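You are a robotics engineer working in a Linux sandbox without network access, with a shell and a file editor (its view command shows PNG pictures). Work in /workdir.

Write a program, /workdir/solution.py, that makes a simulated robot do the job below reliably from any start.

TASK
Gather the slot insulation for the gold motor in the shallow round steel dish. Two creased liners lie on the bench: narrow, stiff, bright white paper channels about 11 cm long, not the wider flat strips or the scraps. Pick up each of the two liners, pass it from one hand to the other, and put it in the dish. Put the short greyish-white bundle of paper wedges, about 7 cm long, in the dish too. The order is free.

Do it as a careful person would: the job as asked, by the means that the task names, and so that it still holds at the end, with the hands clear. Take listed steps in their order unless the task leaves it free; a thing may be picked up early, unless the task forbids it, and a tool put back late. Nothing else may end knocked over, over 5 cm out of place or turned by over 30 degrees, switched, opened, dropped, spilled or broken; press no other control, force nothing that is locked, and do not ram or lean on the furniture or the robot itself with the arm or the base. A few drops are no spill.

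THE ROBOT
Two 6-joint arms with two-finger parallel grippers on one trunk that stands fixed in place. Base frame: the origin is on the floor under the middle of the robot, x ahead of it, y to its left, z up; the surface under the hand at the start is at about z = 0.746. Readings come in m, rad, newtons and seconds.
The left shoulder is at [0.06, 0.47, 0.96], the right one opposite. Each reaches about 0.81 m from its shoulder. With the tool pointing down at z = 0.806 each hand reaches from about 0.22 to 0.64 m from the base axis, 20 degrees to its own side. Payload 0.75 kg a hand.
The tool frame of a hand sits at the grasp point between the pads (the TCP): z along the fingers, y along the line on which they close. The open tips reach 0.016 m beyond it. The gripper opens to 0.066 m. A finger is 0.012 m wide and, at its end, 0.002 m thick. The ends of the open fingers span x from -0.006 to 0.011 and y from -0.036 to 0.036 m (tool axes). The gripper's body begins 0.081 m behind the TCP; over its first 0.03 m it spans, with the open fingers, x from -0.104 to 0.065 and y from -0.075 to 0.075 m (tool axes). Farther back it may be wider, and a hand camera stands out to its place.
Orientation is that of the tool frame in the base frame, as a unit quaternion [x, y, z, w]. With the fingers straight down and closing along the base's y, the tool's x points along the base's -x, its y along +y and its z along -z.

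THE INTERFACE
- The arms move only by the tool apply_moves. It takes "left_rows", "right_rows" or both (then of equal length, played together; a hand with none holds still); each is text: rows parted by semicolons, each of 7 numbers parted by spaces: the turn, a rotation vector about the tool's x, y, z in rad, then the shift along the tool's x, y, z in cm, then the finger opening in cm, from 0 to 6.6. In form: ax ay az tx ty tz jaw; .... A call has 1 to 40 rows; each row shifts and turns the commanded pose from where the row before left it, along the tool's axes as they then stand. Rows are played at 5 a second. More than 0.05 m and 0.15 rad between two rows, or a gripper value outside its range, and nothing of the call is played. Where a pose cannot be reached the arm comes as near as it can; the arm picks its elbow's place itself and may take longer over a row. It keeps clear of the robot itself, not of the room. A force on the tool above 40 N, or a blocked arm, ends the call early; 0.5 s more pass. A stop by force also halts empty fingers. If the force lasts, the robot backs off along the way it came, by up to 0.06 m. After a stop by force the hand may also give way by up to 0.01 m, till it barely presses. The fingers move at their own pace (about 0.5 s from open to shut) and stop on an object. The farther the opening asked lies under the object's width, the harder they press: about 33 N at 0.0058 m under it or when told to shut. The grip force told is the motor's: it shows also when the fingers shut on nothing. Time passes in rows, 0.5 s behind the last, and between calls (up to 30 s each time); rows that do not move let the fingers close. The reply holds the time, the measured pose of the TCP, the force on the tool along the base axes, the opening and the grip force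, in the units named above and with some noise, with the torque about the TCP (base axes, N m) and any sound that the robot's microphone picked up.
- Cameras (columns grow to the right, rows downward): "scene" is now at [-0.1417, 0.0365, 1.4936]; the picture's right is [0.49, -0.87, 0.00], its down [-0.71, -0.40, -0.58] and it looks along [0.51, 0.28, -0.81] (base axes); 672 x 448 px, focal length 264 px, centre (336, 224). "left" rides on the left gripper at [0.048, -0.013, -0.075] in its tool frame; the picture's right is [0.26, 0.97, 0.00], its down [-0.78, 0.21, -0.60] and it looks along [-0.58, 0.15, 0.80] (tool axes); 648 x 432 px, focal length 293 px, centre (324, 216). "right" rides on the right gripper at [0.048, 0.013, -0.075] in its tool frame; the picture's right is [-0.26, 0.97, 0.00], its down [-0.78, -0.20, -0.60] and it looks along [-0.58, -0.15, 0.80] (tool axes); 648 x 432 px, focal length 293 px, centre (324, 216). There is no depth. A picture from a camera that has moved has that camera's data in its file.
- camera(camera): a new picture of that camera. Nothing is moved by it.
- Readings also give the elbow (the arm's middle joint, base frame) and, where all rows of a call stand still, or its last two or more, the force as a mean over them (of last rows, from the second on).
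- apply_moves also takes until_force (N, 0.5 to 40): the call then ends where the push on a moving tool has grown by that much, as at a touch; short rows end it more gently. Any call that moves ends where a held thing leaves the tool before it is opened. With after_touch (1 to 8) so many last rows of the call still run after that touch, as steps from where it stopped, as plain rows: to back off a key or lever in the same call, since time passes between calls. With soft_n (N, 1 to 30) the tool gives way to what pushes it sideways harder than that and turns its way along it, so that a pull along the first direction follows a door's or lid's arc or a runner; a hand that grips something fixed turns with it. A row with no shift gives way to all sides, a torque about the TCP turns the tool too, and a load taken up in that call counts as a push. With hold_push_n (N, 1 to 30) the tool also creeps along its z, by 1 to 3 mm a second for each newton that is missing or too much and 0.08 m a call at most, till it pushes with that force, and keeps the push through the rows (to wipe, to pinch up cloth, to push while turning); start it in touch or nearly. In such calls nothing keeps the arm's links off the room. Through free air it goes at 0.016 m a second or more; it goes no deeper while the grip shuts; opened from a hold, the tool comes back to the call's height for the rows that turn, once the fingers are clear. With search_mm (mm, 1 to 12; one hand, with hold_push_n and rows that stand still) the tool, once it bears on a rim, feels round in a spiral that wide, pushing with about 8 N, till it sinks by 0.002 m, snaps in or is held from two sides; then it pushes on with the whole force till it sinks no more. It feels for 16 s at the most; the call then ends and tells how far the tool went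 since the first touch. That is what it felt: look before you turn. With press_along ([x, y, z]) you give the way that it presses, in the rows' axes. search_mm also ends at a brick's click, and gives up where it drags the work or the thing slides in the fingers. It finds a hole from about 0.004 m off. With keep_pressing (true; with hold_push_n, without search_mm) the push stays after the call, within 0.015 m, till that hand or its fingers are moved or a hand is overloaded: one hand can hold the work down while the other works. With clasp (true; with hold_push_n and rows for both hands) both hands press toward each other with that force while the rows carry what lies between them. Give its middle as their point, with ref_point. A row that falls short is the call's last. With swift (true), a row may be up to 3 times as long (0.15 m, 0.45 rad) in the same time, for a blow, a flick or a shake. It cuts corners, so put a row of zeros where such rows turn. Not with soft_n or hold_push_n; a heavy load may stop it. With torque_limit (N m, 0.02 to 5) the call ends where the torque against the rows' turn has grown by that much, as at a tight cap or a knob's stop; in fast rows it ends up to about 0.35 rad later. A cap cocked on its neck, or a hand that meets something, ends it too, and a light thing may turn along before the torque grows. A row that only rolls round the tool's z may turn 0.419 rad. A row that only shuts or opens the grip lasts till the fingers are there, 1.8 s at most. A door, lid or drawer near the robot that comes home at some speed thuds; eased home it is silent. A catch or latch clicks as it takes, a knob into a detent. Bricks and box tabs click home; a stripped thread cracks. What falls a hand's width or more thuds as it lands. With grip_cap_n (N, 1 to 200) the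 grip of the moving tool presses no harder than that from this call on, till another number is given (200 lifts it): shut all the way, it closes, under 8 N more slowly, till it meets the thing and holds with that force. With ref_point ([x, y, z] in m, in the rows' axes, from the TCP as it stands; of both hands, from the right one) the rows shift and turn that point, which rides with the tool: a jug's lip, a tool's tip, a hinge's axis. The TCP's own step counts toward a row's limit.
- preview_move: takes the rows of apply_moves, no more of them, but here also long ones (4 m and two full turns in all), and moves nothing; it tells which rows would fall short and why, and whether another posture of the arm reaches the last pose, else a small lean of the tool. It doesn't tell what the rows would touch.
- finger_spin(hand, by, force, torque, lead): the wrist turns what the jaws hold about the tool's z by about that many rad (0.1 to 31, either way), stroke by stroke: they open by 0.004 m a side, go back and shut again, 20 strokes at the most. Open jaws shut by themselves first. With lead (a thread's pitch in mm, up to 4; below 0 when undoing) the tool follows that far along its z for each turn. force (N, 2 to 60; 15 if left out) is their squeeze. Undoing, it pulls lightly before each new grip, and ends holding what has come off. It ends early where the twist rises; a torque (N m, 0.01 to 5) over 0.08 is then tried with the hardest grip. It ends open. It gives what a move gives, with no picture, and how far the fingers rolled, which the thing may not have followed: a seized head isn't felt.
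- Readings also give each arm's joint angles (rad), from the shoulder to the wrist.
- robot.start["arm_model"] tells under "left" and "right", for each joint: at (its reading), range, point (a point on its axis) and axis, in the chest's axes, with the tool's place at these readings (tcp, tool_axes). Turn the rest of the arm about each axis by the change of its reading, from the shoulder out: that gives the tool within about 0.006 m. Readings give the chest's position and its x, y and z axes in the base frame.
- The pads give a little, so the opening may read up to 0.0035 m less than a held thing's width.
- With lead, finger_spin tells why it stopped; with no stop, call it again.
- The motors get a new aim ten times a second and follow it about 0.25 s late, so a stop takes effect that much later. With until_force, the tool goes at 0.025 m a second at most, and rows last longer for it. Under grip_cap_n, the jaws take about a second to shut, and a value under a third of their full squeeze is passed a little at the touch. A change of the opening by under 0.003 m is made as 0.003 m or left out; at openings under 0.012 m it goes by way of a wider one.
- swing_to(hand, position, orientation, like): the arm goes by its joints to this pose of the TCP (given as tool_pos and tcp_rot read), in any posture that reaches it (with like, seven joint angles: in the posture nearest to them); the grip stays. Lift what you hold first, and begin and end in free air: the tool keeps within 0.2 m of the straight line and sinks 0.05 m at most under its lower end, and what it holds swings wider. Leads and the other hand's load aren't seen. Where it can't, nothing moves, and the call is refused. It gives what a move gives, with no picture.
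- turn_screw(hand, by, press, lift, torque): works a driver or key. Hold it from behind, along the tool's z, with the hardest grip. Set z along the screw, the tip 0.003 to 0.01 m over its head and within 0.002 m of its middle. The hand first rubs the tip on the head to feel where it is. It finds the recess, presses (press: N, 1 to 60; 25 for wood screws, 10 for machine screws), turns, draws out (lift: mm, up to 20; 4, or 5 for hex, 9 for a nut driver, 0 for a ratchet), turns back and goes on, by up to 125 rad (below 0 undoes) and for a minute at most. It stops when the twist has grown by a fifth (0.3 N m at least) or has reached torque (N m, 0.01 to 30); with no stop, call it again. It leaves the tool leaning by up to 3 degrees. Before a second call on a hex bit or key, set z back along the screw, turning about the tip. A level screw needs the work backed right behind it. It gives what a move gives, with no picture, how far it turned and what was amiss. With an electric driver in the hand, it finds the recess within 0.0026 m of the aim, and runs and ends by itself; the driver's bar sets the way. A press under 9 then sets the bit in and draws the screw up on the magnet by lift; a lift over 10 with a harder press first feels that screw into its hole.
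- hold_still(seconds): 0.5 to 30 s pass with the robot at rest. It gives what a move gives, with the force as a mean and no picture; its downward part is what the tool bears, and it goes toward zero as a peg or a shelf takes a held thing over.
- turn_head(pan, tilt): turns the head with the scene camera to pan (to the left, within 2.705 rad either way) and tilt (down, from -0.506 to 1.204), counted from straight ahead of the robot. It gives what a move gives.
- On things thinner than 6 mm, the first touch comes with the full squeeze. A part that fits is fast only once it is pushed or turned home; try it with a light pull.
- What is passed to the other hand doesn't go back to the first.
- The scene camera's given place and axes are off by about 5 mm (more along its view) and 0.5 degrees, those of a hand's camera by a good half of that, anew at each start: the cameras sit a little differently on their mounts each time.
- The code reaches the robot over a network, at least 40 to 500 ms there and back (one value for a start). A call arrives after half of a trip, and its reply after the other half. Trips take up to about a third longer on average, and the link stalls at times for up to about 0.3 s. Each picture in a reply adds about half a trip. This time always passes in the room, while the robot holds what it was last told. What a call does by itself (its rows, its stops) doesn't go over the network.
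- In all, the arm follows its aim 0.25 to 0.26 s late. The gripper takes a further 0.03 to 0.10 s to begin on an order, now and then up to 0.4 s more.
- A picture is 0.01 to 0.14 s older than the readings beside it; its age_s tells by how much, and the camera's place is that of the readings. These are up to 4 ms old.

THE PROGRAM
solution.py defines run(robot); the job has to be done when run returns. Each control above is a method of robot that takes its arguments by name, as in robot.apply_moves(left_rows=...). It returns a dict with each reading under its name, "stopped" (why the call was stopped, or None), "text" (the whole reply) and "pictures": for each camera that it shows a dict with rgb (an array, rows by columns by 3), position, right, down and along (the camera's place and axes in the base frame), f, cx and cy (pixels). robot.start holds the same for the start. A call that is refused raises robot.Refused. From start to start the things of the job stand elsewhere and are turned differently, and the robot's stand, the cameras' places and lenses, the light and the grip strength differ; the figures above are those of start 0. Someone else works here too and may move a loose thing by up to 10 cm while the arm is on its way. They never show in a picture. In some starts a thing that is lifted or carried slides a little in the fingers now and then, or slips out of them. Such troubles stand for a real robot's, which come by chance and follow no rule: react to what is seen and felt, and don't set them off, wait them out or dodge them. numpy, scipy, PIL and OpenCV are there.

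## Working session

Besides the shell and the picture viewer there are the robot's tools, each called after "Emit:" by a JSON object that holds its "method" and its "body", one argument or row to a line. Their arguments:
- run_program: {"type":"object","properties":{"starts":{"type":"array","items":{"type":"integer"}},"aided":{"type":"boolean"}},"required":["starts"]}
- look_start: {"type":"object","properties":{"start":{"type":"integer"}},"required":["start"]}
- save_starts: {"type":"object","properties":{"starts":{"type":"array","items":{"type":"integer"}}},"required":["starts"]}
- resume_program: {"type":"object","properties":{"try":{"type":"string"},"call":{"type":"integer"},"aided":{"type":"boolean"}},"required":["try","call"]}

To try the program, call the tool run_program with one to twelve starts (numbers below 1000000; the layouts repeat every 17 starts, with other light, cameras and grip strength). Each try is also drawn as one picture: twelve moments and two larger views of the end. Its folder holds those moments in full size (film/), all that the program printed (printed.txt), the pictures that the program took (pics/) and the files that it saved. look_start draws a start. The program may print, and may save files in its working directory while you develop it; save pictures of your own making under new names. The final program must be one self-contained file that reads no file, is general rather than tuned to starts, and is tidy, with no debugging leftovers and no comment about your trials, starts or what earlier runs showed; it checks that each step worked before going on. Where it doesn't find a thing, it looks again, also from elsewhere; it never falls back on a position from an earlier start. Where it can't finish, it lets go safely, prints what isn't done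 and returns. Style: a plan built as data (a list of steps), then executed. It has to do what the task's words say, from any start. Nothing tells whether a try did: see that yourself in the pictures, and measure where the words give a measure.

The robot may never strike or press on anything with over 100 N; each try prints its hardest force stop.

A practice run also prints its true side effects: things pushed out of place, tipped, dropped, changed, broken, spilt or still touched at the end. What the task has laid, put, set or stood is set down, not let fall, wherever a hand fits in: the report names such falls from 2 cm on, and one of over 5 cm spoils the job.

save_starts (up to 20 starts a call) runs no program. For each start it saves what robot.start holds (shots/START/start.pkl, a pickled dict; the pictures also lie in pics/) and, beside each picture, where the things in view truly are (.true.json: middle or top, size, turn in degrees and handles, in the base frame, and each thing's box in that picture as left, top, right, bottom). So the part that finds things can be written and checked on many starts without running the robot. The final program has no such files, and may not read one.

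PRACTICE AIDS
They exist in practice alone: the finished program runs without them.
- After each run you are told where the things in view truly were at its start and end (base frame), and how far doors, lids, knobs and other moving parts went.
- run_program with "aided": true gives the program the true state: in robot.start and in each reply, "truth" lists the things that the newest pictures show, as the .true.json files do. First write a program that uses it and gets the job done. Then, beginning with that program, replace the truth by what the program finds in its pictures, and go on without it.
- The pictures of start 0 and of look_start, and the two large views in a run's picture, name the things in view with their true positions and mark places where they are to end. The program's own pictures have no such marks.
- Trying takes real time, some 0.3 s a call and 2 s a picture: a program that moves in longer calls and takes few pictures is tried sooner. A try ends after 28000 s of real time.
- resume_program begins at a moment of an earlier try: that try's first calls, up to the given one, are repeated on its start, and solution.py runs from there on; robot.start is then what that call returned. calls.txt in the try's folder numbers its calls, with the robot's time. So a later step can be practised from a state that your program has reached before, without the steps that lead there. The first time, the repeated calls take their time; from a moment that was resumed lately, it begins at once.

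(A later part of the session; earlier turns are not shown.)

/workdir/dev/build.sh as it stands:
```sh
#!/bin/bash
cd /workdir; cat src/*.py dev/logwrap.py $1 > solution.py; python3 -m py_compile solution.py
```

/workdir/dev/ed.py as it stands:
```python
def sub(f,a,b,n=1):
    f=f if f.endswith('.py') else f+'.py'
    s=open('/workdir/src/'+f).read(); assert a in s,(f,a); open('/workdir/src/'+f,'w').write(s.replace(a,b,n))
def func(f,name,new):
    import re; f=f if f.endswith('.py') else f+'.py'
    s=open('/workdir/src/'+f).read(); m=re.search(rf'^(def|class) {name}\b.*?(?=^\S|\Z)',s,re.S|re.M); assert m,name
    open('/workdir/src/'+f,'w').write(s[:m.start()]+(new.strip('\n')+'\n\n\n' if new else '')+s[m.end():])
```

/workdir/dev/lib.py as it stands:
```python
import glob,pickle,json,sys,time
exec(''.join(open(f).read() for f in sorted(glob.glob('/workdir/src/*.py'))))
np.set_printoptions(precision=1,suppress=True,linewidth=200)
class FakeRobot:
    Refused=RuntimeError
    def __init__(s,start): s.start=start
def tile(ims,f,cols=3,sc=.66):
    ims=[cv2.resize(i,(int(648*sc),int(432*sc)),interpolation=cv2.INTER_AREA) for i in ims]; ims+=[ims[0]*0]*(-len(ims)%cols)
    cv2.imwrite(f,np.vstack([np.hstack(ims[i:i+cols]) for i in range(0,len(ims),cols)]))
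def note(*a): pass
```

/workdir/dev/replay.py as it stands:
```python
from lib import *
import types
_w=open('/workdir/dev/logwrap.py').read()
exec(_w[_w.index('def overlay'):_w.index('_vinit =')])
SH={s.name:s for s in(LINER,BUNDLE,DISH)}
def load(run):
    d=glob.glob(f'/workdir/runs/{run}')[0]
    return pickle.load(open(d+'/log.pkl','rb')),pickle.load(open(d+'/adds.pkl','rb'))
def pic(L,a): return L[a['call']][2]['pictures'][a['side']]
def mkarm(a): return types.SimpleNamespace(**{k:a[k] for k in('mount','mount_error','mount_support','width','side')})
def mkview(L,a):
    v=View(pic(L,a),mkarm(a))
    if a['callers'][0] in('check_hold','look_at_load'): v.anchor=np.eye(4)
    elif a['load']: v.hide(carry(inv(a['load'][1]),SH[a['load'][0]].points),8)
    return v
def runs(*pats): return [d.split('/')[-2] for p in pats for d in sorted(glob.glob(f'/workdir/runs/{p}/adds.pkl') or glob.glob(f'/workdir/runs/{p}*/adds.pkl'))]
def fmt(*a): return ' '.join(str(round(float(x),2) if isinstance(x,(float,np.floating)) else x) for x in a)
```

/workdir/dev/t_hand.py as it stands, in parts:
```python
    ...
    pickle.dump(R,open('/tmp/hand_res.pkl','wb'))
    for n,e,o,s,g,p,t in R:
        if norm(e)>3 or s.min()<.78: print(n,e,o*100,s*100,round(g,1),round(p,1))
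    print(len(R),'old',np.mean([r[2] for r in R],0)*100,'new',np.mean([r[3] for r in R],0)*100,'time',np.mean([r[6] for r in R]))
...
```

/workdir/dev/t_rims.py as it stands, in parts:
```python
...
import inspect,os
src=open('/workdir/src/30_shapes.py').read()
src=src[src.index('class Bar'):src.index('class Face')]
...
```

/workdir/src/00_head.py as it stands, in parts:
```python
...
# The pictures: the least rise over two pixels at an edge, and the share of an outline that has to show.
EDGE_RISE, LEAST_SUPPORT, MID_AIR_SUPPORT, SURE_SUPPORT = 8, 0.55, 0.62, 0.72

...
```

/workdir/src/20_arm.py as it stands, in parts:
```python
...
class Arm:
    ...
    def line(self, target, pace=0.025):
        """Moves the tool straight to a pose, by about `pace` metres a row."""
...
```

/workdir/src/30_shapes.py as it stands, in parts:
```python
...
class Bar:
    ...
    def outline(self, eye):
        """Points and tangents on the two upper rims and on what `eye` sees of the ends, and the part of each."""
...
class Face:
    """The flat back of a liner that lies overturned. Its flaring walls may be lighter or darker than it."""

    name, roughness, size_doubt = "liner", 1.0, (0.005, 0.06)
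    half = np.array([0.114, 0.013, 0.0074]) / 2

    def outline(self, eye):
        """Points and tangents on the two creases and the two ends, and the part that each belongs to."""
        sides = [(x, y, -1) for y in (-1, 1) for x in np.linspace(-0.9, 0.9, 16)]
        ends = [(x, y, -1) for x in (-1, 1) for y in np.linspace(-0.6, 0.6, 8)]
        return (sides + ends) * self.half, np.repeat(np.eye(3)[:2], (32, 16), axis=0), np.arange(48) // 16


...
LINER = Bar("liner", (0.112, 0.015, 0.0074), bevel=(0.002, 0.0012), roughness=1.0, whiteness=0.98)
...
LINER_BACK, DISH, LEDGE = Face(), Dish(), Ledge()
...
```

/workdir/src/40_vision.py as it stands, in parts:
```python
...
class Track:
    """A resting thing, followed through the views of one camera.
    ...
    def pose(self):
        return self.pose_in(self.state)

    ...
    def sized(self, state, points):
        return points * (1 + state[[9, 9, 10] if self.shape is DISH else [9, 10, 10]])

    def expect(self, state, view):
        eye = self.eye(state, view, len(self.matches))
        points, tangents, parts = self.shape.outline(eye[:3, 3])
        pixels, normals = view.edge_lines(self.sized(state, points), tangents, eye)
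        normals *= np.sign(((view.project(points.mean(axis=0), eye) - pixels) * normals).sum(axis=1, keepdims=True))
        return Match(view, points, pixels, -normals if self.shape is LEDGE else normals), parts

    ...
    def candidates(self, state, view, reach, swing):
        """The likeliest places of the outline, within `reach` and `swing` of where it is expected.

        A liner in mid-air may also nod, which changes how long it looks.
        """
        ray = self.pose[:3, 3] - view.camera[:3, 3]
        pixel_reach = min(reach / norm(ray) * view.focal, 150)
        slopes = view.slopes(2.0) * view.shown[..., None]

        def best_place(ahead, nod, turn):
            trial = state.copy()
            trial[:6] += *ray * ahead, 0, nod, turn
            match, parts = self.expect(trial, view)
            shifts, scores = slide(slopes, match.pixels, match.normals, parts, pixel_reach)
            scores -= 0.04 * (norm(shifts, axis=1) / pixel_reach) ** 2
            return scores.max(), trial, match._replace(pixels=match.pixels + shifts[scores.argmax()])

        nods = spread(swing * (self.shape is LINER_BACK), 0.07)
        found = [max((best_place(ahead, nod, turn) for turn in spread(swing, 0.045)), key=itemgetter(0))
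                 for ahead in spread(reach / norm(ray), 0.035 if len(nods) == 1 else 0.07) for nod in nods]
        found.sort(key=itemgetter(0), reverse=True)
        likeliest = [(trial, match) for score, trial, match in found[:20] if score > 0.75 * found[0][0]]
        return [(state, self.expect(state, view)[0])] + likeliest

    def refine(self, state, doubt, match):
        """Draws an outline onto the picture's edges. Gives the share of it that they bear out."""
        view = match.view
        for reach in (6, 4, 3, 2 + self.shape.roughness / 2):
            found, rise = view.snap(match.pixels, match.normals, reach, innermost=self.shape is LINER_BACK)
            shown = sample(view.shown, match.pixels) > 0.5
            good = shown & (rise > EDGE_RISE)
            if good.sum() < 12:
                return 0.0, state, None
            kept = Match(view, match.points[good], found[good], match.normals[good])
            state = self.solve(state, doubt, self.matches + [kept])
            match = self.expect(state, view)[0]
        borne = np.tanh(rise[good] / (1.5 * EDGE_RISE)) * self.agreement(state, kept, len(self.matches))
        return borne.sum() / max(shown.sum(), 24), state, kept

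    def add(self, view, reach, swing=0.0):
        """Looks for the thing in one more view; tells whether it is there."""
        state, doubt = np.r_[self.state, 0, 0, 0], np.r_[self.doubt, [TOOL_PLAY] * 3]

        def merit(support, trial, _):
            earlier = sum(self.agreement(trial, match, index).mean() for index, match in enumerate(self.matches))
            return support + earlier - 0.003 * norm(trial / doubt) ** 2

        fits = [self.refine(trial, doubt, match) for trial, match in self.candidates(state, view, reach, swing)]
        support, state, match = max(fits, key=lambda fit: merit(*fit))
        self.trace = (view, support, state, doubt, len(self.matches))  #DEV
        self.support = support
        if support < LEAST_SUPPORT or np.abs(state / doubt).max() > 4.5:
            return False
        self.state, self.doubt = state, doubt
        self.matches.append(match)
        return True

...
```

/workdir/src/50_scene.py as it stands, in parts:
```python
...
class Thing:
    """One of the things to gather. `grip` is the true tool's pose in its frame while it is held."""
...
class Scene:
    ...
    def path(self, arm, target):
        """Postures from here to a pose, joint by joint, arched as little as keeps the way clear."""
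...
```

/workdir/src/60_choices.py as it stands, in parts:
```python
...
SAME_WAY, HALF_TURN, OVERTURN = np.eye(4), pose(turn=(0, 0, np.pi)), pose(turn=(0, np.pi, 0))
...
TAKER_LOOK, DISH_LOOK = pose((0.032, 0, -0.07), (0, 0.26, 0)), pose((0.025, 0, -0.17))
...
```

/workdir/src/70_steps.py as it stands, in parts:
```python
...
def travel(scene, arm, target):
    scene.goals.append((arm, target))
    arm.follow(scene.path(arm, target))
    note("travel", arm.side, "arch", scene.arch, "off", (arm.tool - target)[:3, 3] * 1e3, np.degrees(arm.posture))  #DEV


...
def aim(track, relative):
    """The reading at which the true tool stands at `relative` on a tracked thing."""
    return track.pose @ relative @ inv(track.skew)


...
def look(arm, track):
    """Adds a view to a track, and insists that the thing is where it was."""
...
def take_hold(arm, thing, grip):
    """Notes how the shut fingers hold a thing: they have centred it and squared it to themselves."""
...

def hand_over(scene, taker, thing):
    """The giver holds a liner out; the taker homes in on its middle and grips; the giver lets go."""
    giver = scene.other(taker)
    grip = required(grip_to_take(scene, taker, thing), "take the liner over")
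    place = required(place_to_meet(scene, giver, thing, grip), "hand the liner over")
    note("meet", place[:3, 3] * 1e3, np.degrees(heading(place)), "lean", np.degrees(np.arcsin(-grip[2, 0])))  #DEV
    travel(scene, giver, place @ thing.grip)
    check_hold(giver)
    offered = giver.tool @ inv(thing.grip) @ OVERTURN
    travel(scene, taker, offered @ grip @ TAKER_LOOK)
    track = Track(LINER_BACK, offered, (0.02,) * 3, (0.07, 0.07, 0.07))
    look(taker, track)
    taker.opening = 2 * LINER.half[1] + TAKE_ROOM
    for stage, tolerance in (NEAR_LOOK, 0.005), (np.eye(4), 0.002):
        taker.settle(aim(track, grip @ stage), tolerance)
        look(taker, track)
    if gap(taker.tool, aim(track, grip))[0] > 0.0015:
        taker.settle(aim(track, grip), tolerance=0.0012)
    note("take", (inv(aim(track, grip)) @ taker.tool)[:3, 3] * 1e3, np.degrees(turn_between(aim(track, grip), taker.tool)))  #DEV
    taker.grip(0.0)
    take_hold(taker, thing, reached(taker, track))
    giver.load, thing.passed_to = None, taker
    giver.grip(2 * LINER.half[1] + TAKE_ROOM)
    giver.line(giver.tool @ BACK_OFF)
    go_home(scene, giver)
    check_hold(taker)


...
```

View /workdir/pics/v.png

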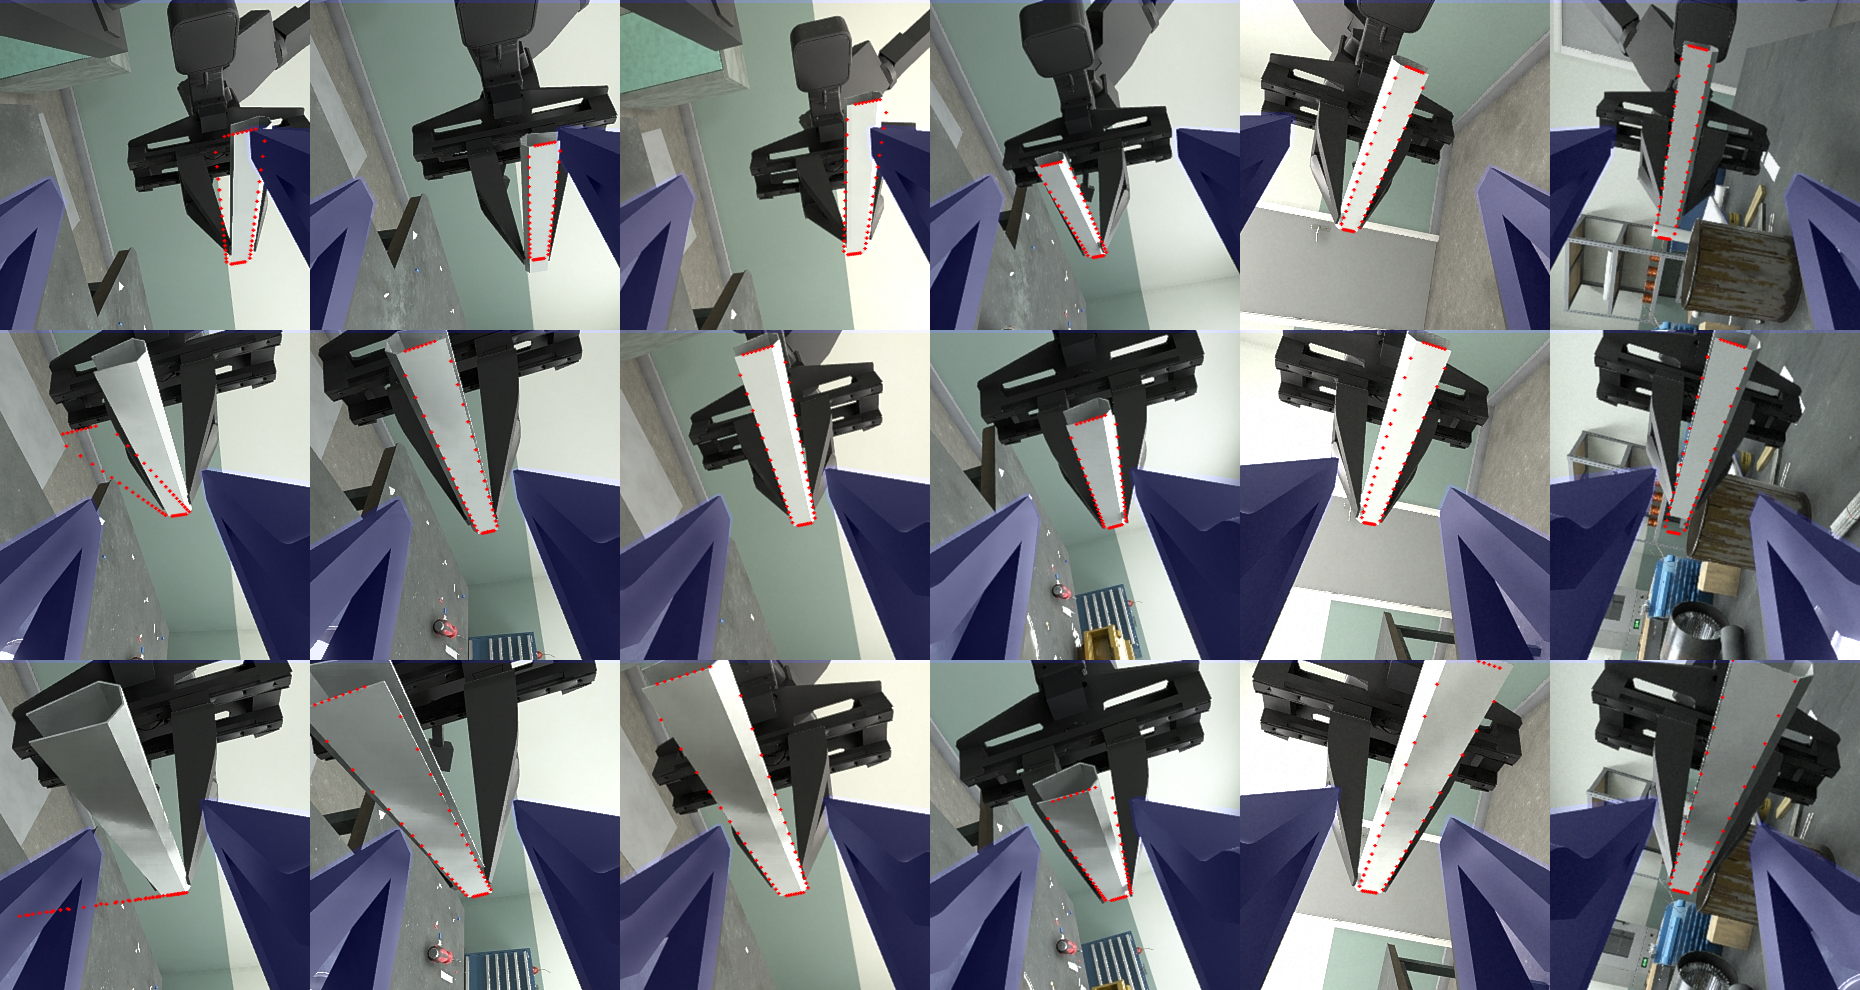

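```bash
cd /workdir && python - <<'E'
import sys; sys.path.insert(0,'dev')
from ed import *
sub('30_shapes','''    """The flat back of a liner that lies overturned. Its flaring walls may be lighter or darker than it."""

    name, roughness, size_doubt = "liner", 1.0, (0.005, 0.06)
    half = np.array([0.114, 0.013, 0.0074]) / 2
''','''    """The flat wall of a liner that is held out. It looks broader where the bevel beside it is lit alike."""

    name, roughness, size_doubt = "liner", 1.0, (0.005, 0.025)
    half, breadths = np.array([0.114, 0.013, 0.0074]) / 2, (0.915, 1.14)
''')
sub('40_vision','''    def expect(self, state, view):
        eye = self.eye(state, view, len(self.matches))
        points, tangents, parts = self.shape.outline(eye[:3, 3])
''','''    def expect(self, state, view, breadth=1.0):
        eye = self.eye(state, view, len(self.matches))
        points, tangents, parts = self.shape.outline(eye[:3, 3])
        points = points * (1, breadth, 1)
''')
sub('40_vision','def refine(self, state, doubt, match):','def refine(self, state, doubt, match, breadth):')
sub('40_vision','''        view = match.view
        for reach in (6,''','''        view, sized = match.view, self.expect(state, match.view, breadth)[0]
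        match = sized._replace(pixels=sized.pixels + match.pixels - self.expect(state, view)[0].pixels)
        for reach in (6,''')
sub('40_vision','''            match = self.expect(state, view)[0]
        borne''','''            match = self.expect(state, view, breadth)[0]
        borne''')
sub('40_vision','''        fits = [self.refine(trial, doubt, match) for trial, match in self.candidates(state, view, reach, swing)]
''','''        fits = [self.refine(trial, doubt, match, breadth) for trial, match in self.candidates(state, view, reach, swing)
                for breadth in getattr(self.shape, "breadths", [1.0])]
''')
# tidier: candidates give a pixel shift
sub('40_vision','return scores.max(), trial, match._replace(pixels=match.pixels + shifts[scores.argmax()])','return scores.max(), trial, shifts[scores.argmax()]')
sub('40_vision','''        likeliest = [(trial, match) for score, trial, match in found[:20] if score > 0.75 * found[0][0]]
        return [(state, self.expect(state, view)[0])] + likeliest
''','''        return [(state, 0)] + [(trial, shift) for score, trial, shift in found[:20] if score > 0.75 * found[0][0]]
''')
sub('40_vision','def refine(self, state, doubt, match, breadth):','def refine(self, state, doubt, view, shift, breadth):')
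sub('40_vision','''        view, sized = match.view, self.expect(state, match.view, breadth)[0]
        match = sized._replace(pixels=sized.pixels + match.pixels - self.expect(state, view)[0].pixels)
''','''        match = self.expect(state, view, breadth)[0]
        match = match._replace(pixels=match.pixels + shift)
''')
sub('40_vision','''        fits = [self.refine(trial, doubt, match, breadth) for trial, match in self.candidates(state, view, reach, swing)
''','''        fits = [self.refine(trial, doubt, view, shift, breadth)
                for trial, shift in self.candidates(state, view, reach, swing)
''')
sub('40_vision','"""The likeliest places of the outline, within `reach` and `swing` of where it is expected.','"""The likeliest states, each with the outline\'s shift in the picture, within `reach` and `swing`.')
E
cd dev; sed -i 's/return d\[.name.\],\(.*\),time.process_time()-t0/return d["name"],\1,time.process_time()-t0,"".join("nw"[int(m.points[:,1].max()>.0065)] for m in t.matches)/; s/for n,e,o,s,g,p,t in R/for n,e,o,s,g,p,t,w in R/; s/round(p,1))$/round(p,1),w)/' t_hand.py; time python t_hand.py
```

```text
018_26#5 [ 5.5  6.2 -1.3] [82.9 96.  90.5] [83.2 75.7 85.6] -10.3 -7.8 www
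018_39#5 [2.6 4.  1. ] [89.1 82.8 82.5] [88.7 80.7 70.7] 1.0 -3.9 nnn
018_52#20 [-1.6  8.   1.7] [97.6 93.  80.3] [97.9 87.6 73.7] 4.4 6.3 wnn
018_64#5 [-4.3  1.5 -0.8] [95.3 92.5 88.3] [95.3 91.4 87.7] -0.6 1.8 nnw
018_64#16 [-6.2 -6.5  0.6] [91.7 88.2 83.1] [92.1 85.4 85.7] -1.2 4.3 nnn
018_85#5 [ 3.2 -0.4  0.2] [95.1 93.9 96. ] [95.1 95.9 96.8] -1.0 -0.2 nnn
018_85#16 [5.3 1.9 0.2] [91.3 93.1 85.3] [99.4 99.3 93.3] -0.3 1.8 nnn
020_10009#13 [ 8.9  3.8 -1.4] [89.1 94.9 79.8] [95.3 97.9 79.5] -0.2 1.9 nnn
020_1003#16 [3.3 0.  0.4] [88.3 96.4 86.3] [99.6 99.6 90.4] -1.2 1.9 nnn
020_123456#5 [-5.6  2.4 -0. ] [86.9 91.1 80.6] [88.9 91.1 81.4] -0.5 1.1 nnn
020_500001#16 [14.3  9.2 -2. ] [87.4 69.4 71.7] [89.3 83.3 86.3] 1.0 -3.3 wnn
020_77777#5 [-8.5  5.7  1. ] [89.1 92.4 88.6] [89.1 90.1 84. ] -0.2 3.4 nnn
020_900017#20 [-1.5  5.7  1.4] [95.5 94.7 91.9] [96.4 95.8 84.9] 1.0 3.9 nnn
027_10009#13 [11.7  9.4 -2.2] [93.1 93.5 83.4] [95.1 97.3 87.8] -0.8 1.5 nnn
027_214#5 [-2.2 -2.7  0.8] [99.3 95.5 80. ] [99.6 94.6 82.5] 0.2 2.3 nnn
027_223#32 [-2.9 -1.4  0.3] [93.1 92.1 82. ] [93.9 93.1 82.5] 1.4 1.9 nnn
027_258#32 [-5.1 -2.5  0.2] [98.6 99.2 85.7] [99.3 94.1 85.2] -0.7 -2.4 nnn
028_10009#13 [ 1.9 -1.9  1.4] [94.1 92.7 73. ] [98.  96.7 81. ] 0.4 2.1 nwn
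028_213#5 [1.9 1.3 0.2] [92.3 87.2 75. ] [94.9 87.4 77.5] 1.5 5.2 nnn
028_213#16 [ 5.8  4.6 -1.8] [92.  83.2 73.4] [96.1 93.6 88.1] -0.2 -2.1 nnn
028_215#5 [16.8 -5.4 -5.4] [75.1 95.3 93.6] [68.3 45.9 48.9] 0.1 4.4 w
028_215#16 [18.7  9.  -5.7] [77.5 96.4 91.3] [82.  80.7 78.4] -7.2 -6.5 www
030_3002#16 [-2.3 -2.8  1.4] [95.2 91.8 88.9] [98.1 94.1 82.6] -0.4 3.1 nnn
031_10009#13 [4.5 0.8 0.8] [93.2 92.2 73.9] [99.7 97.6 83.5] -1.4 2.2 nwn
033_3004#16 [2.7 2.6 0.7] [87.6 92.7 82.3] [92.1 88.7 83. ] -9.5 4.8 www
034_10009#13 [4.  0.3 0.6] [93.3 89.4 74.8] [99.8 96.2 86. ] -1.5 2.4 nwn
034_3005#5 [ 8.8 -5.3  0.1] [89.9 68.9 80.2] [89.6 87.  88.3] 1.0 0.7 nnn
035_10009#13 [ 7.1  2.7 -0.9] [92.1 93.4 80.6] [99.8 99.8 90.5] -0.8 2.4 nnn
035_4002#5 [-4.8 -2.5  0.3] [94.1 90.4 86.9] [94.5 93.8 85.5] 0.5 2.3 nnn
035_4004#5 [-3.1 -4.5  1.9] [93.8 98.7 80.3] [95.6 98.9 91.6] -1.0 2.5 nnn
035_4005#16 [-0.5 -0.3  0.2] [95.2 86.1 74.6] [94.1 86.2 77. ] -0.8 2.6 nnn
035_4006#16 [ 0.8  3.  -2.4] [78.1 97.9 93.4] [80.6 99.5 97.1] 0.1 -1.0 nnn
035_4008#16 [ 2.6 -0.2  0.1] [91.3 77.8 80.4] [96.1 76.7 85.9] 0.5 4.0 nnn
037_4001#5 [-10.    9.6   2.5] [94.6 90.4 77.7] [93.  91.9 81.6] -2.7 6.3 nnn
037_4009#5 [2.9 8.  0.2] [94.6 84.8 89.9] [94.7 90.1 84.7] -3.3 -2.9 nww
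037_4010#16 [ 9.4 -7.5 -0.8] [91.  86.6 79.6] [91.  90.5 77.9] -3.9 -4.2 www
037_4012#5 [ 5.4 -4.7 -1.2] [94.6 98.3 99. ] [95.9 99.3 99.4] 0.6 -1.7 nnn
037_4012#16 [36.1 26.  -6.2] [74.7 81.1 81.1] [99.  99.1 98.6] -1.2 2.8 nnn
037_4014#5 [ 2.4 -4.2 -0.7] [88.9 90.4 81.9] [91.2 86.1 83. ] -7.0 -0.4 www
037_4015#20 [-2.9  3.1  0. ] [94.8 90.7 80.4] [94.9 92.1 83.4] -1.0 -0.4 nnn
109 old [94.4 92.5 86.5] new [95.6 93.1 87.8] time 6.453290094238531
(array([ 0,  0,  1,  1,  3,  0,  5, 54, 43,  1,  1,  0,  0,  0,  0,  0]), array([-16, -14, -12, -10,  -8,  -6,  -4,  -2,   0,   2,   4,   6,   8,  10,  12,  14,  16]))
real	6m4.501s
user	11m43.307s
sys	0m1.528s
```

```bash
cd /workdir/dev; ls -la /tmp/takes.pkl; cat > t_take3.py <<'E'
from replay import *
from multiprocessing import Pool
D=pickle.load(open('/tmp/takes.pkl','rb'))
def one(a):
    d,(br,sd)=D[a[0]],a[1]
    Face.breadths,Face.size_doubt=br,(.005,sd)
    t=Track(LINER_BACK,d['tk'][0]['guess'],(.02,)*3,(.07,)*3);sup=[]
    for x in d['tk']: t.add(mkview(d['L'],x),*((.012,.04) if t.matches else (.055,.2)));sup.append(t.support)
    th=Thing(LINER);take_hold(types.SimpleNamespace(holds=lambda s:True,side='',width=0,link=types.SimpleNamespace(readings={'_grip_force':0})),th,inv(t.pose)@d['closed']@t.skew)
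    h=Track(LINER_BACK,inv(th.grip),(0.008, 0.0003, 0.003), (0.04, 0.08, 0.02),skew_doubt=.003);h.add(mkview(d['L'],d['hold']),.012)
    return [Q[:3,:3].T@(Q[:3,3]-d['true'])*1e3 for Q in(inv(th.grip),h.pose)],sup[:3]+[h.support]
if __name__=='__main__':
  for v in eval(sys.argv[1]):
    E,S=zip(*Pool(2).map(one,[(i,v) for i in range(len(D))]))
    print(v,len(E),'mean',np.mean(E,0).ravel(),'std',np.std(E,0).ravel(),'max',np.abs(E).max(0).ravel(),'support',np.mean(S,0)*100,np.min(S,0)*100)
E
time python t_take3.py "[((1,),.06),((.915,1.14),.008),((.915,1.14),.025)]"
```

```text
-rw-r--r-- 1 agent agent 147991833 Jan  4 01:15 /tmp/takes.pkl
((1,), 0.06) 44 mean [ 0.3  0.   0.2  1.5  0.  -0.2] std [3.  0.7 1.9 2.2 0.7 1.4] max [8.9 1.7 5.4 5.8 1.6 3.3] support [95.3 93.8 88.4 92.2] [78.3 80.8 70.2 74.7]
((0.915, 1.14), 0.008) 44 mean [-0.1  0.   0.5 -1.1  0.   0.8] std [5.  0.7 3.1 5.5 0.6 1.9] max [20.9  1.7 15.7 29.1  1.6  7.7] support [95.6 93.6 89.1 93. ] [80.7 71.3 63.5 68.9]
((0.915, 1.14), 0.025) 44 mean [-0.2  0.   0.4 -0.7  0.   1. ] std [4.8 0.7 2.3 3.7 0.7 1.7] max [23.3  1.7  8.6 19.4  1.6  7.6] support [95.6 93.8 89.4 93.4] [80.8 73.7 67.3 66.8]
real	7m20.518s
user	13m27.422s
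sys	0m1.825s
```

```bash
cd /workdir && python - <<'E'
import sys; sys.path.insert(0,'dev')
from ed import *
sub('30_shapes','''    name, roughness, size_doubt = "liner", 1.0, (0.005, 0.025)
    half, breadths = np.array([0.114, 0.013, 0.0074]) / 2, (0.915, 1.14)
''','''    name, roughness, size_doubt = "liner", 1.0, (0.005, 0.06)
    half = np.array([0.114, 0.013, 0.0074]) / 2
''')
sub('40_vision','def expect(self, state, view, breadth=1.0):','def expect(self, state, view):')
sub('40_vision','        points = points * (1, breadth, 1)\n','')
sub('40_vision','view, shift, breadth):','view, shift):')
sub('40_vision','self.expect(state, view, breadth)','self.expect(state, view)',2)
sub('40_vision','''        fits = [self.refine(trial, doubt, view, shift, breadth)
                for trial, shift in self.candidates(state, view, reach, swing)
                for breadth in getattr(self.shape, "breadths", [1.0])]
''','''        fits = [self.refine(trial, doubt, view, shift) for trial, shift in self.candidates(state, view, reach, swing)]
''')
sub('70_steps','''    travel(scene, taker, offered @ grip @ TAKER_LOOK)
    track = Track(LINER_BACK, offered, (0.02,) * 3, (0.07, 0.07, 0.07))
    look(taker, track)
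''','''    track = face_offer(scene, taker, giver.tool @ inv(thing.grip) @ OVERTURN, grip)
''')
sub('70_steps','    offered = giver.tool @ inv(thing.grip) @ OVERTURN\n','')
sub('70_steps','def hand_over(','''def face_offer(scene, taker, offered, grip):
    """Brings a hand before a liner that is held out, and begins to follow it; anew if it shows only in part."""
    travel(scene, taker, offered @ grip @ TAKER_LOOK)
    for _ in range(2):
        track = Track(LINER_BACK, offered, (0.02, 0.02, 0.02), (0.07, 0.07, 0.07))
        look(taker, track)
        if track.support > CLEAR_SUPPORT:
            break
        taker.line(aim(track, grip @ TAKER_LOOK))
    return track


def hand_over(''')
sub('00_head','EDGE_RISE, LEAST_SUPPORT, MID_AIR_SUPPORT, SURE_SUPPORT = 8, 0.55, 0.62, 0.72','EDGE_RISE, LEAST_SUPPORT, MID_AIR_SUPPORT, SURE_SUPPORT, CLEAR_SUPPORT = 8, 0.55, 0.62, 0.72, 0.85')
E
cd dev; cat > t_hold.py <<'E'
from t_hand import *
def one(d):
    h=d['hold'];v=mkview(d['L'],h);o=[]
    for al in (-.03,-.015,0,.015,.03):
        t=Track(LINER_BACK,h['guess']@pose((al,0,0)),(0.008, 0.0003, 0.003), (0.04, 0.08, 0.02),skew_doubt=.003);ok=t.add(v,.012)
        o.append((t.support*ok,(inv(h['guess'])@t.pose)[0,3]*1e3))
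    return d['name'],np.array(o)
if __name__=='__main__':
    R=Pool(2).map(one,D)
    for n,o in R:
        b=o[:,0].argmax()
        if abs(o[b,1]-o[2,1])>4 or o[2,0]<.8: print(n,o[:,0]*100,o[:,1])
E
time python t_hold.py
```

```text
018_26#5 [78.4 90.1 99.5 99.8 99. ] [-14.1  -5.8   1.9   9.9  17.4]
018_26#16 [61.4 85.5 85.1 82.5 82.1] [-11.1  -0.4   5.7  12.   16.9]
018_34#5 [68.2 68.1 79.5 77.4 68.8] [-22.8  -9.8   0.1  12.1  24.6]
018_34#16 [69.3 72.5 89.  93.3 87.9] [-20.2  -9.4   1.5  12.   24. ]
018_65#13 [69.6 84.5 94.5 96.8 86.9] [-14.8  -4.3   1.2   8.8  17.6]
018_85#5 [73.2 96.6 93.7 97.9 97. ] [-14.3  -4.   -0.6   9.   16.1]
020_1003#5 [74.2 74.1 95.5 96.  94.1] [-13.4  -5.5   2.1   8.8  15.9]
020_123456#5 [73.2 67.7 87.9 87.8 94.7] [-17.7  -8.4   2.4  11.4  22. ]
020_123456#20 [77.7 77.2 96.6 99.1 93.9] [-18.1  -8.6   1.3  11.5  21.8]
020_2011#16 [75.2 76.9 99.  99.9 95.7] [-18.   -5.9  -0.5   9.9  20.1]
020_500001#16 [86.9 95.9 95.8 77.7 72.2] [-27.9 -11.5  -5.    7.5  25.5]
020_5007#16 [78.1 81.  91.8 93.9 95.2] [-9.4 -3.7  1.9  7.5 13.2]
020_77777#16 [79.7 80.1 98.3 99.8 97.3] [-18.4  -9.1   1.7   9.6  18.1]
020_900017#5 [58.9 87.6 99.6 99.7 95.5] [-15.4  -7.9   0.7   9.   16.7]
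020_900017#20 [57.8 76.6 87.4 95.8 91. ] [-31.5  -1.9   0.9   8.9  18.6]
027_10009#13 [62.2 83.2 79.6 61.2 57.5] [-28.6  -8.5  -2.1  12.4  28.8]
027_258#13 [67.6 71.5 80.  91.8 86.6] [-25.7  -9.9   3.1  13.8  26.2]
027_258#32 [70.7 71.  93.6 95.1 92.1] [-22.  -10.7   2.6  10.7  22.9]
027_272#13 [62.2 71.1 96.  98.  98.6] [-17.3  -6.7   2.5  12.   20.8]
027_272#32 [69.6 71.7 85.2 99.  95.1] [-22.2  -8.7   3.3   9.8  20.6]
027_296#13 [68.  69.4 81.9 91.  87.3] [-14.2  -6.4   0.9  10.   18.3]
028_204#16 [80.3 71.9 78.2 87.5 75.5] [-25.6 -11.9   1.3  15.5  24.3]
028_209#5 [74.5 78.7 95.8 99.3 97.4] [-13.   -5.7   1.2   8.2  15.3]
028_211#16 [59.6 70.9 98.4 99.7 95.5] [-20.2  -8.6   1.7  10.   20.9]
028_213#5 [64.2 80.5 79.1 80.7 83. ] [-20.4  -5.3   1.7   9.8  17.8]
028_213#16 [71.9 65.6 65.6 95.3 87.3] [-23.2 -11.6  -2.5  12.7  23.7]
028_215#5 [64.1 73.1 72.7 70.6 66.7] [-21.   -7.6  -4.4  12.9  22. ]
030_3002#16 [69.  69.9 83.7 85.  84.1] [-22.6 -10.4  -0.8  10.2  21.4]
031_3003#5 [74.8 75.3 93.4 95.9 97. ] [-15.3  -6.8   0.6   8.1  18.8]
031_3003#16 [78.  72.7 91.7 97.1 92. ] [-27.7 -14.2   0.1  12.   23.4]
034_10009#13 [73.1 61.8 74.4 67.9 63.6] [-26.1 -14.   -1.   14.5  26.8]
034_3005#5 [68.9 99.4 89.7 93.7 95.5] [-18.7  -8.   -3.1  10.9  19.4]
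034_3005#16 [70.3 69.4 91.4 93.2 93.1] [-19.7 -10.1   0.3  10.2  19.5]
035_10009#47 [66.9 63.2 85.8 85.4 86.1] [-33.7 -10.3   1.6  11.9  23.4]
035_4001#5 [72.3 69.9 86.  90.8 84.4] [-16.4  -8.3  -1.6  11.5  20.5]
035_4001#16 [87.3 63.4 79.7 77.6 56.7] [-27.  -11.5  -0.   13.1  24.3]
035_4002#5 [60.5 68.5 85.4 93.6 86.5] [-11.9  -4.4   2.1   7.4  13.4]
035_4002#20 [65.3 66.1 85.6 91.5 85.2] [-12.2  -2.6   1.2   6.3  13.3]
035_4006#16 [62.  62.4 91.9 92.2 93.4] [-18.7  -8.5   0.7  11.6  22.6]
035_4007#5 [65.8 65.4 85.1 90.2 80.1] [-19.4  -9.4  -1.    9.8  18.4]
035_4007#16 [56.1 76.9 77.3 70.5 67.9] [-21.9  -4.7  -3.6   8.3  18.5]
035_4008#16 [71.6 75.4 85.1 92.6 90. ] [-20.7  -7.3   2.   10.   19.4]
037_4001#5 [74.  74.1 87.4 97.2 93.9] [-16.7  -7.9  -0.1   9.3  19.5]
037_4001#16 [87.  79.9 81.4 77.8  0. ] [-26.9 -12.8  -0.3  12.2  30. ]
037_4009#20 [67.8 74.5 91.1 94.4 84.1] [-16.   -6.2   2.8  11.5  22.3]
037_4011#16 [70.2 96.5 91.5 83.  81.1] [-19.9  -8.3  -4.2   8.9  19.3]
037_4012#16 [94.3 86.9 64.1  0.   0. ] [-25.9 -10.7  -2.5  15.   30. ]
037_4013#5 [66.8 62.  79.9 67.5 64. ] [-21.  -10.6  -0.5   9.7  20.8]
037_4014#5 [73.  72.8 90.4 89.7 94.1] [-21.8  -8.7   2.3  10.2  20.6]
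037_4015#5 [68.1 76.6 98.1 98.5 99.2] [-15.1  -8.6   3.9  10.7  17.1]
037_4015#20 [73.5 89.1 89.4 93.4 87.3] [-13.1  -5.8  -0.3   7.9  16.6]
037_4016#5 [63.2 74.1 96.8 99.3 94.8] [-17.9  -5.2   2.1  10.3  21. ]
037_4016#16 [71.1 72.1 95.1 95.2 91. ] [-16.8  -7.5   0.9  10.7  20.8]
037_4017#5 [69.8 76.9 95.2 98.  97.8] [-15.8  -6.8   0.6   8.8  16.6]
037_4019#16 [71.3 73.4 95.3 89.9 95.8] [-20.7  -6.9   0.6  11.8  20.9]
real	0m59.776s
user	1m52.440s
sys	0m2.153s
```

```bash
cd /workdir && dev/build.sh && cp -r src bak/src_038 && python -c "
import random; random.seed(5)
for r in range(17): 
    n=random.randrange(20000,999000); n+= (r-n)%17; print(n,end=', ')"
```

```text
673166, 287862, 797829, 395967, 853829, 743993, 902400, 795845, 703706, 987131, 575800, 50416, 901182, 508245, 833660, 281161, 700501, 
```

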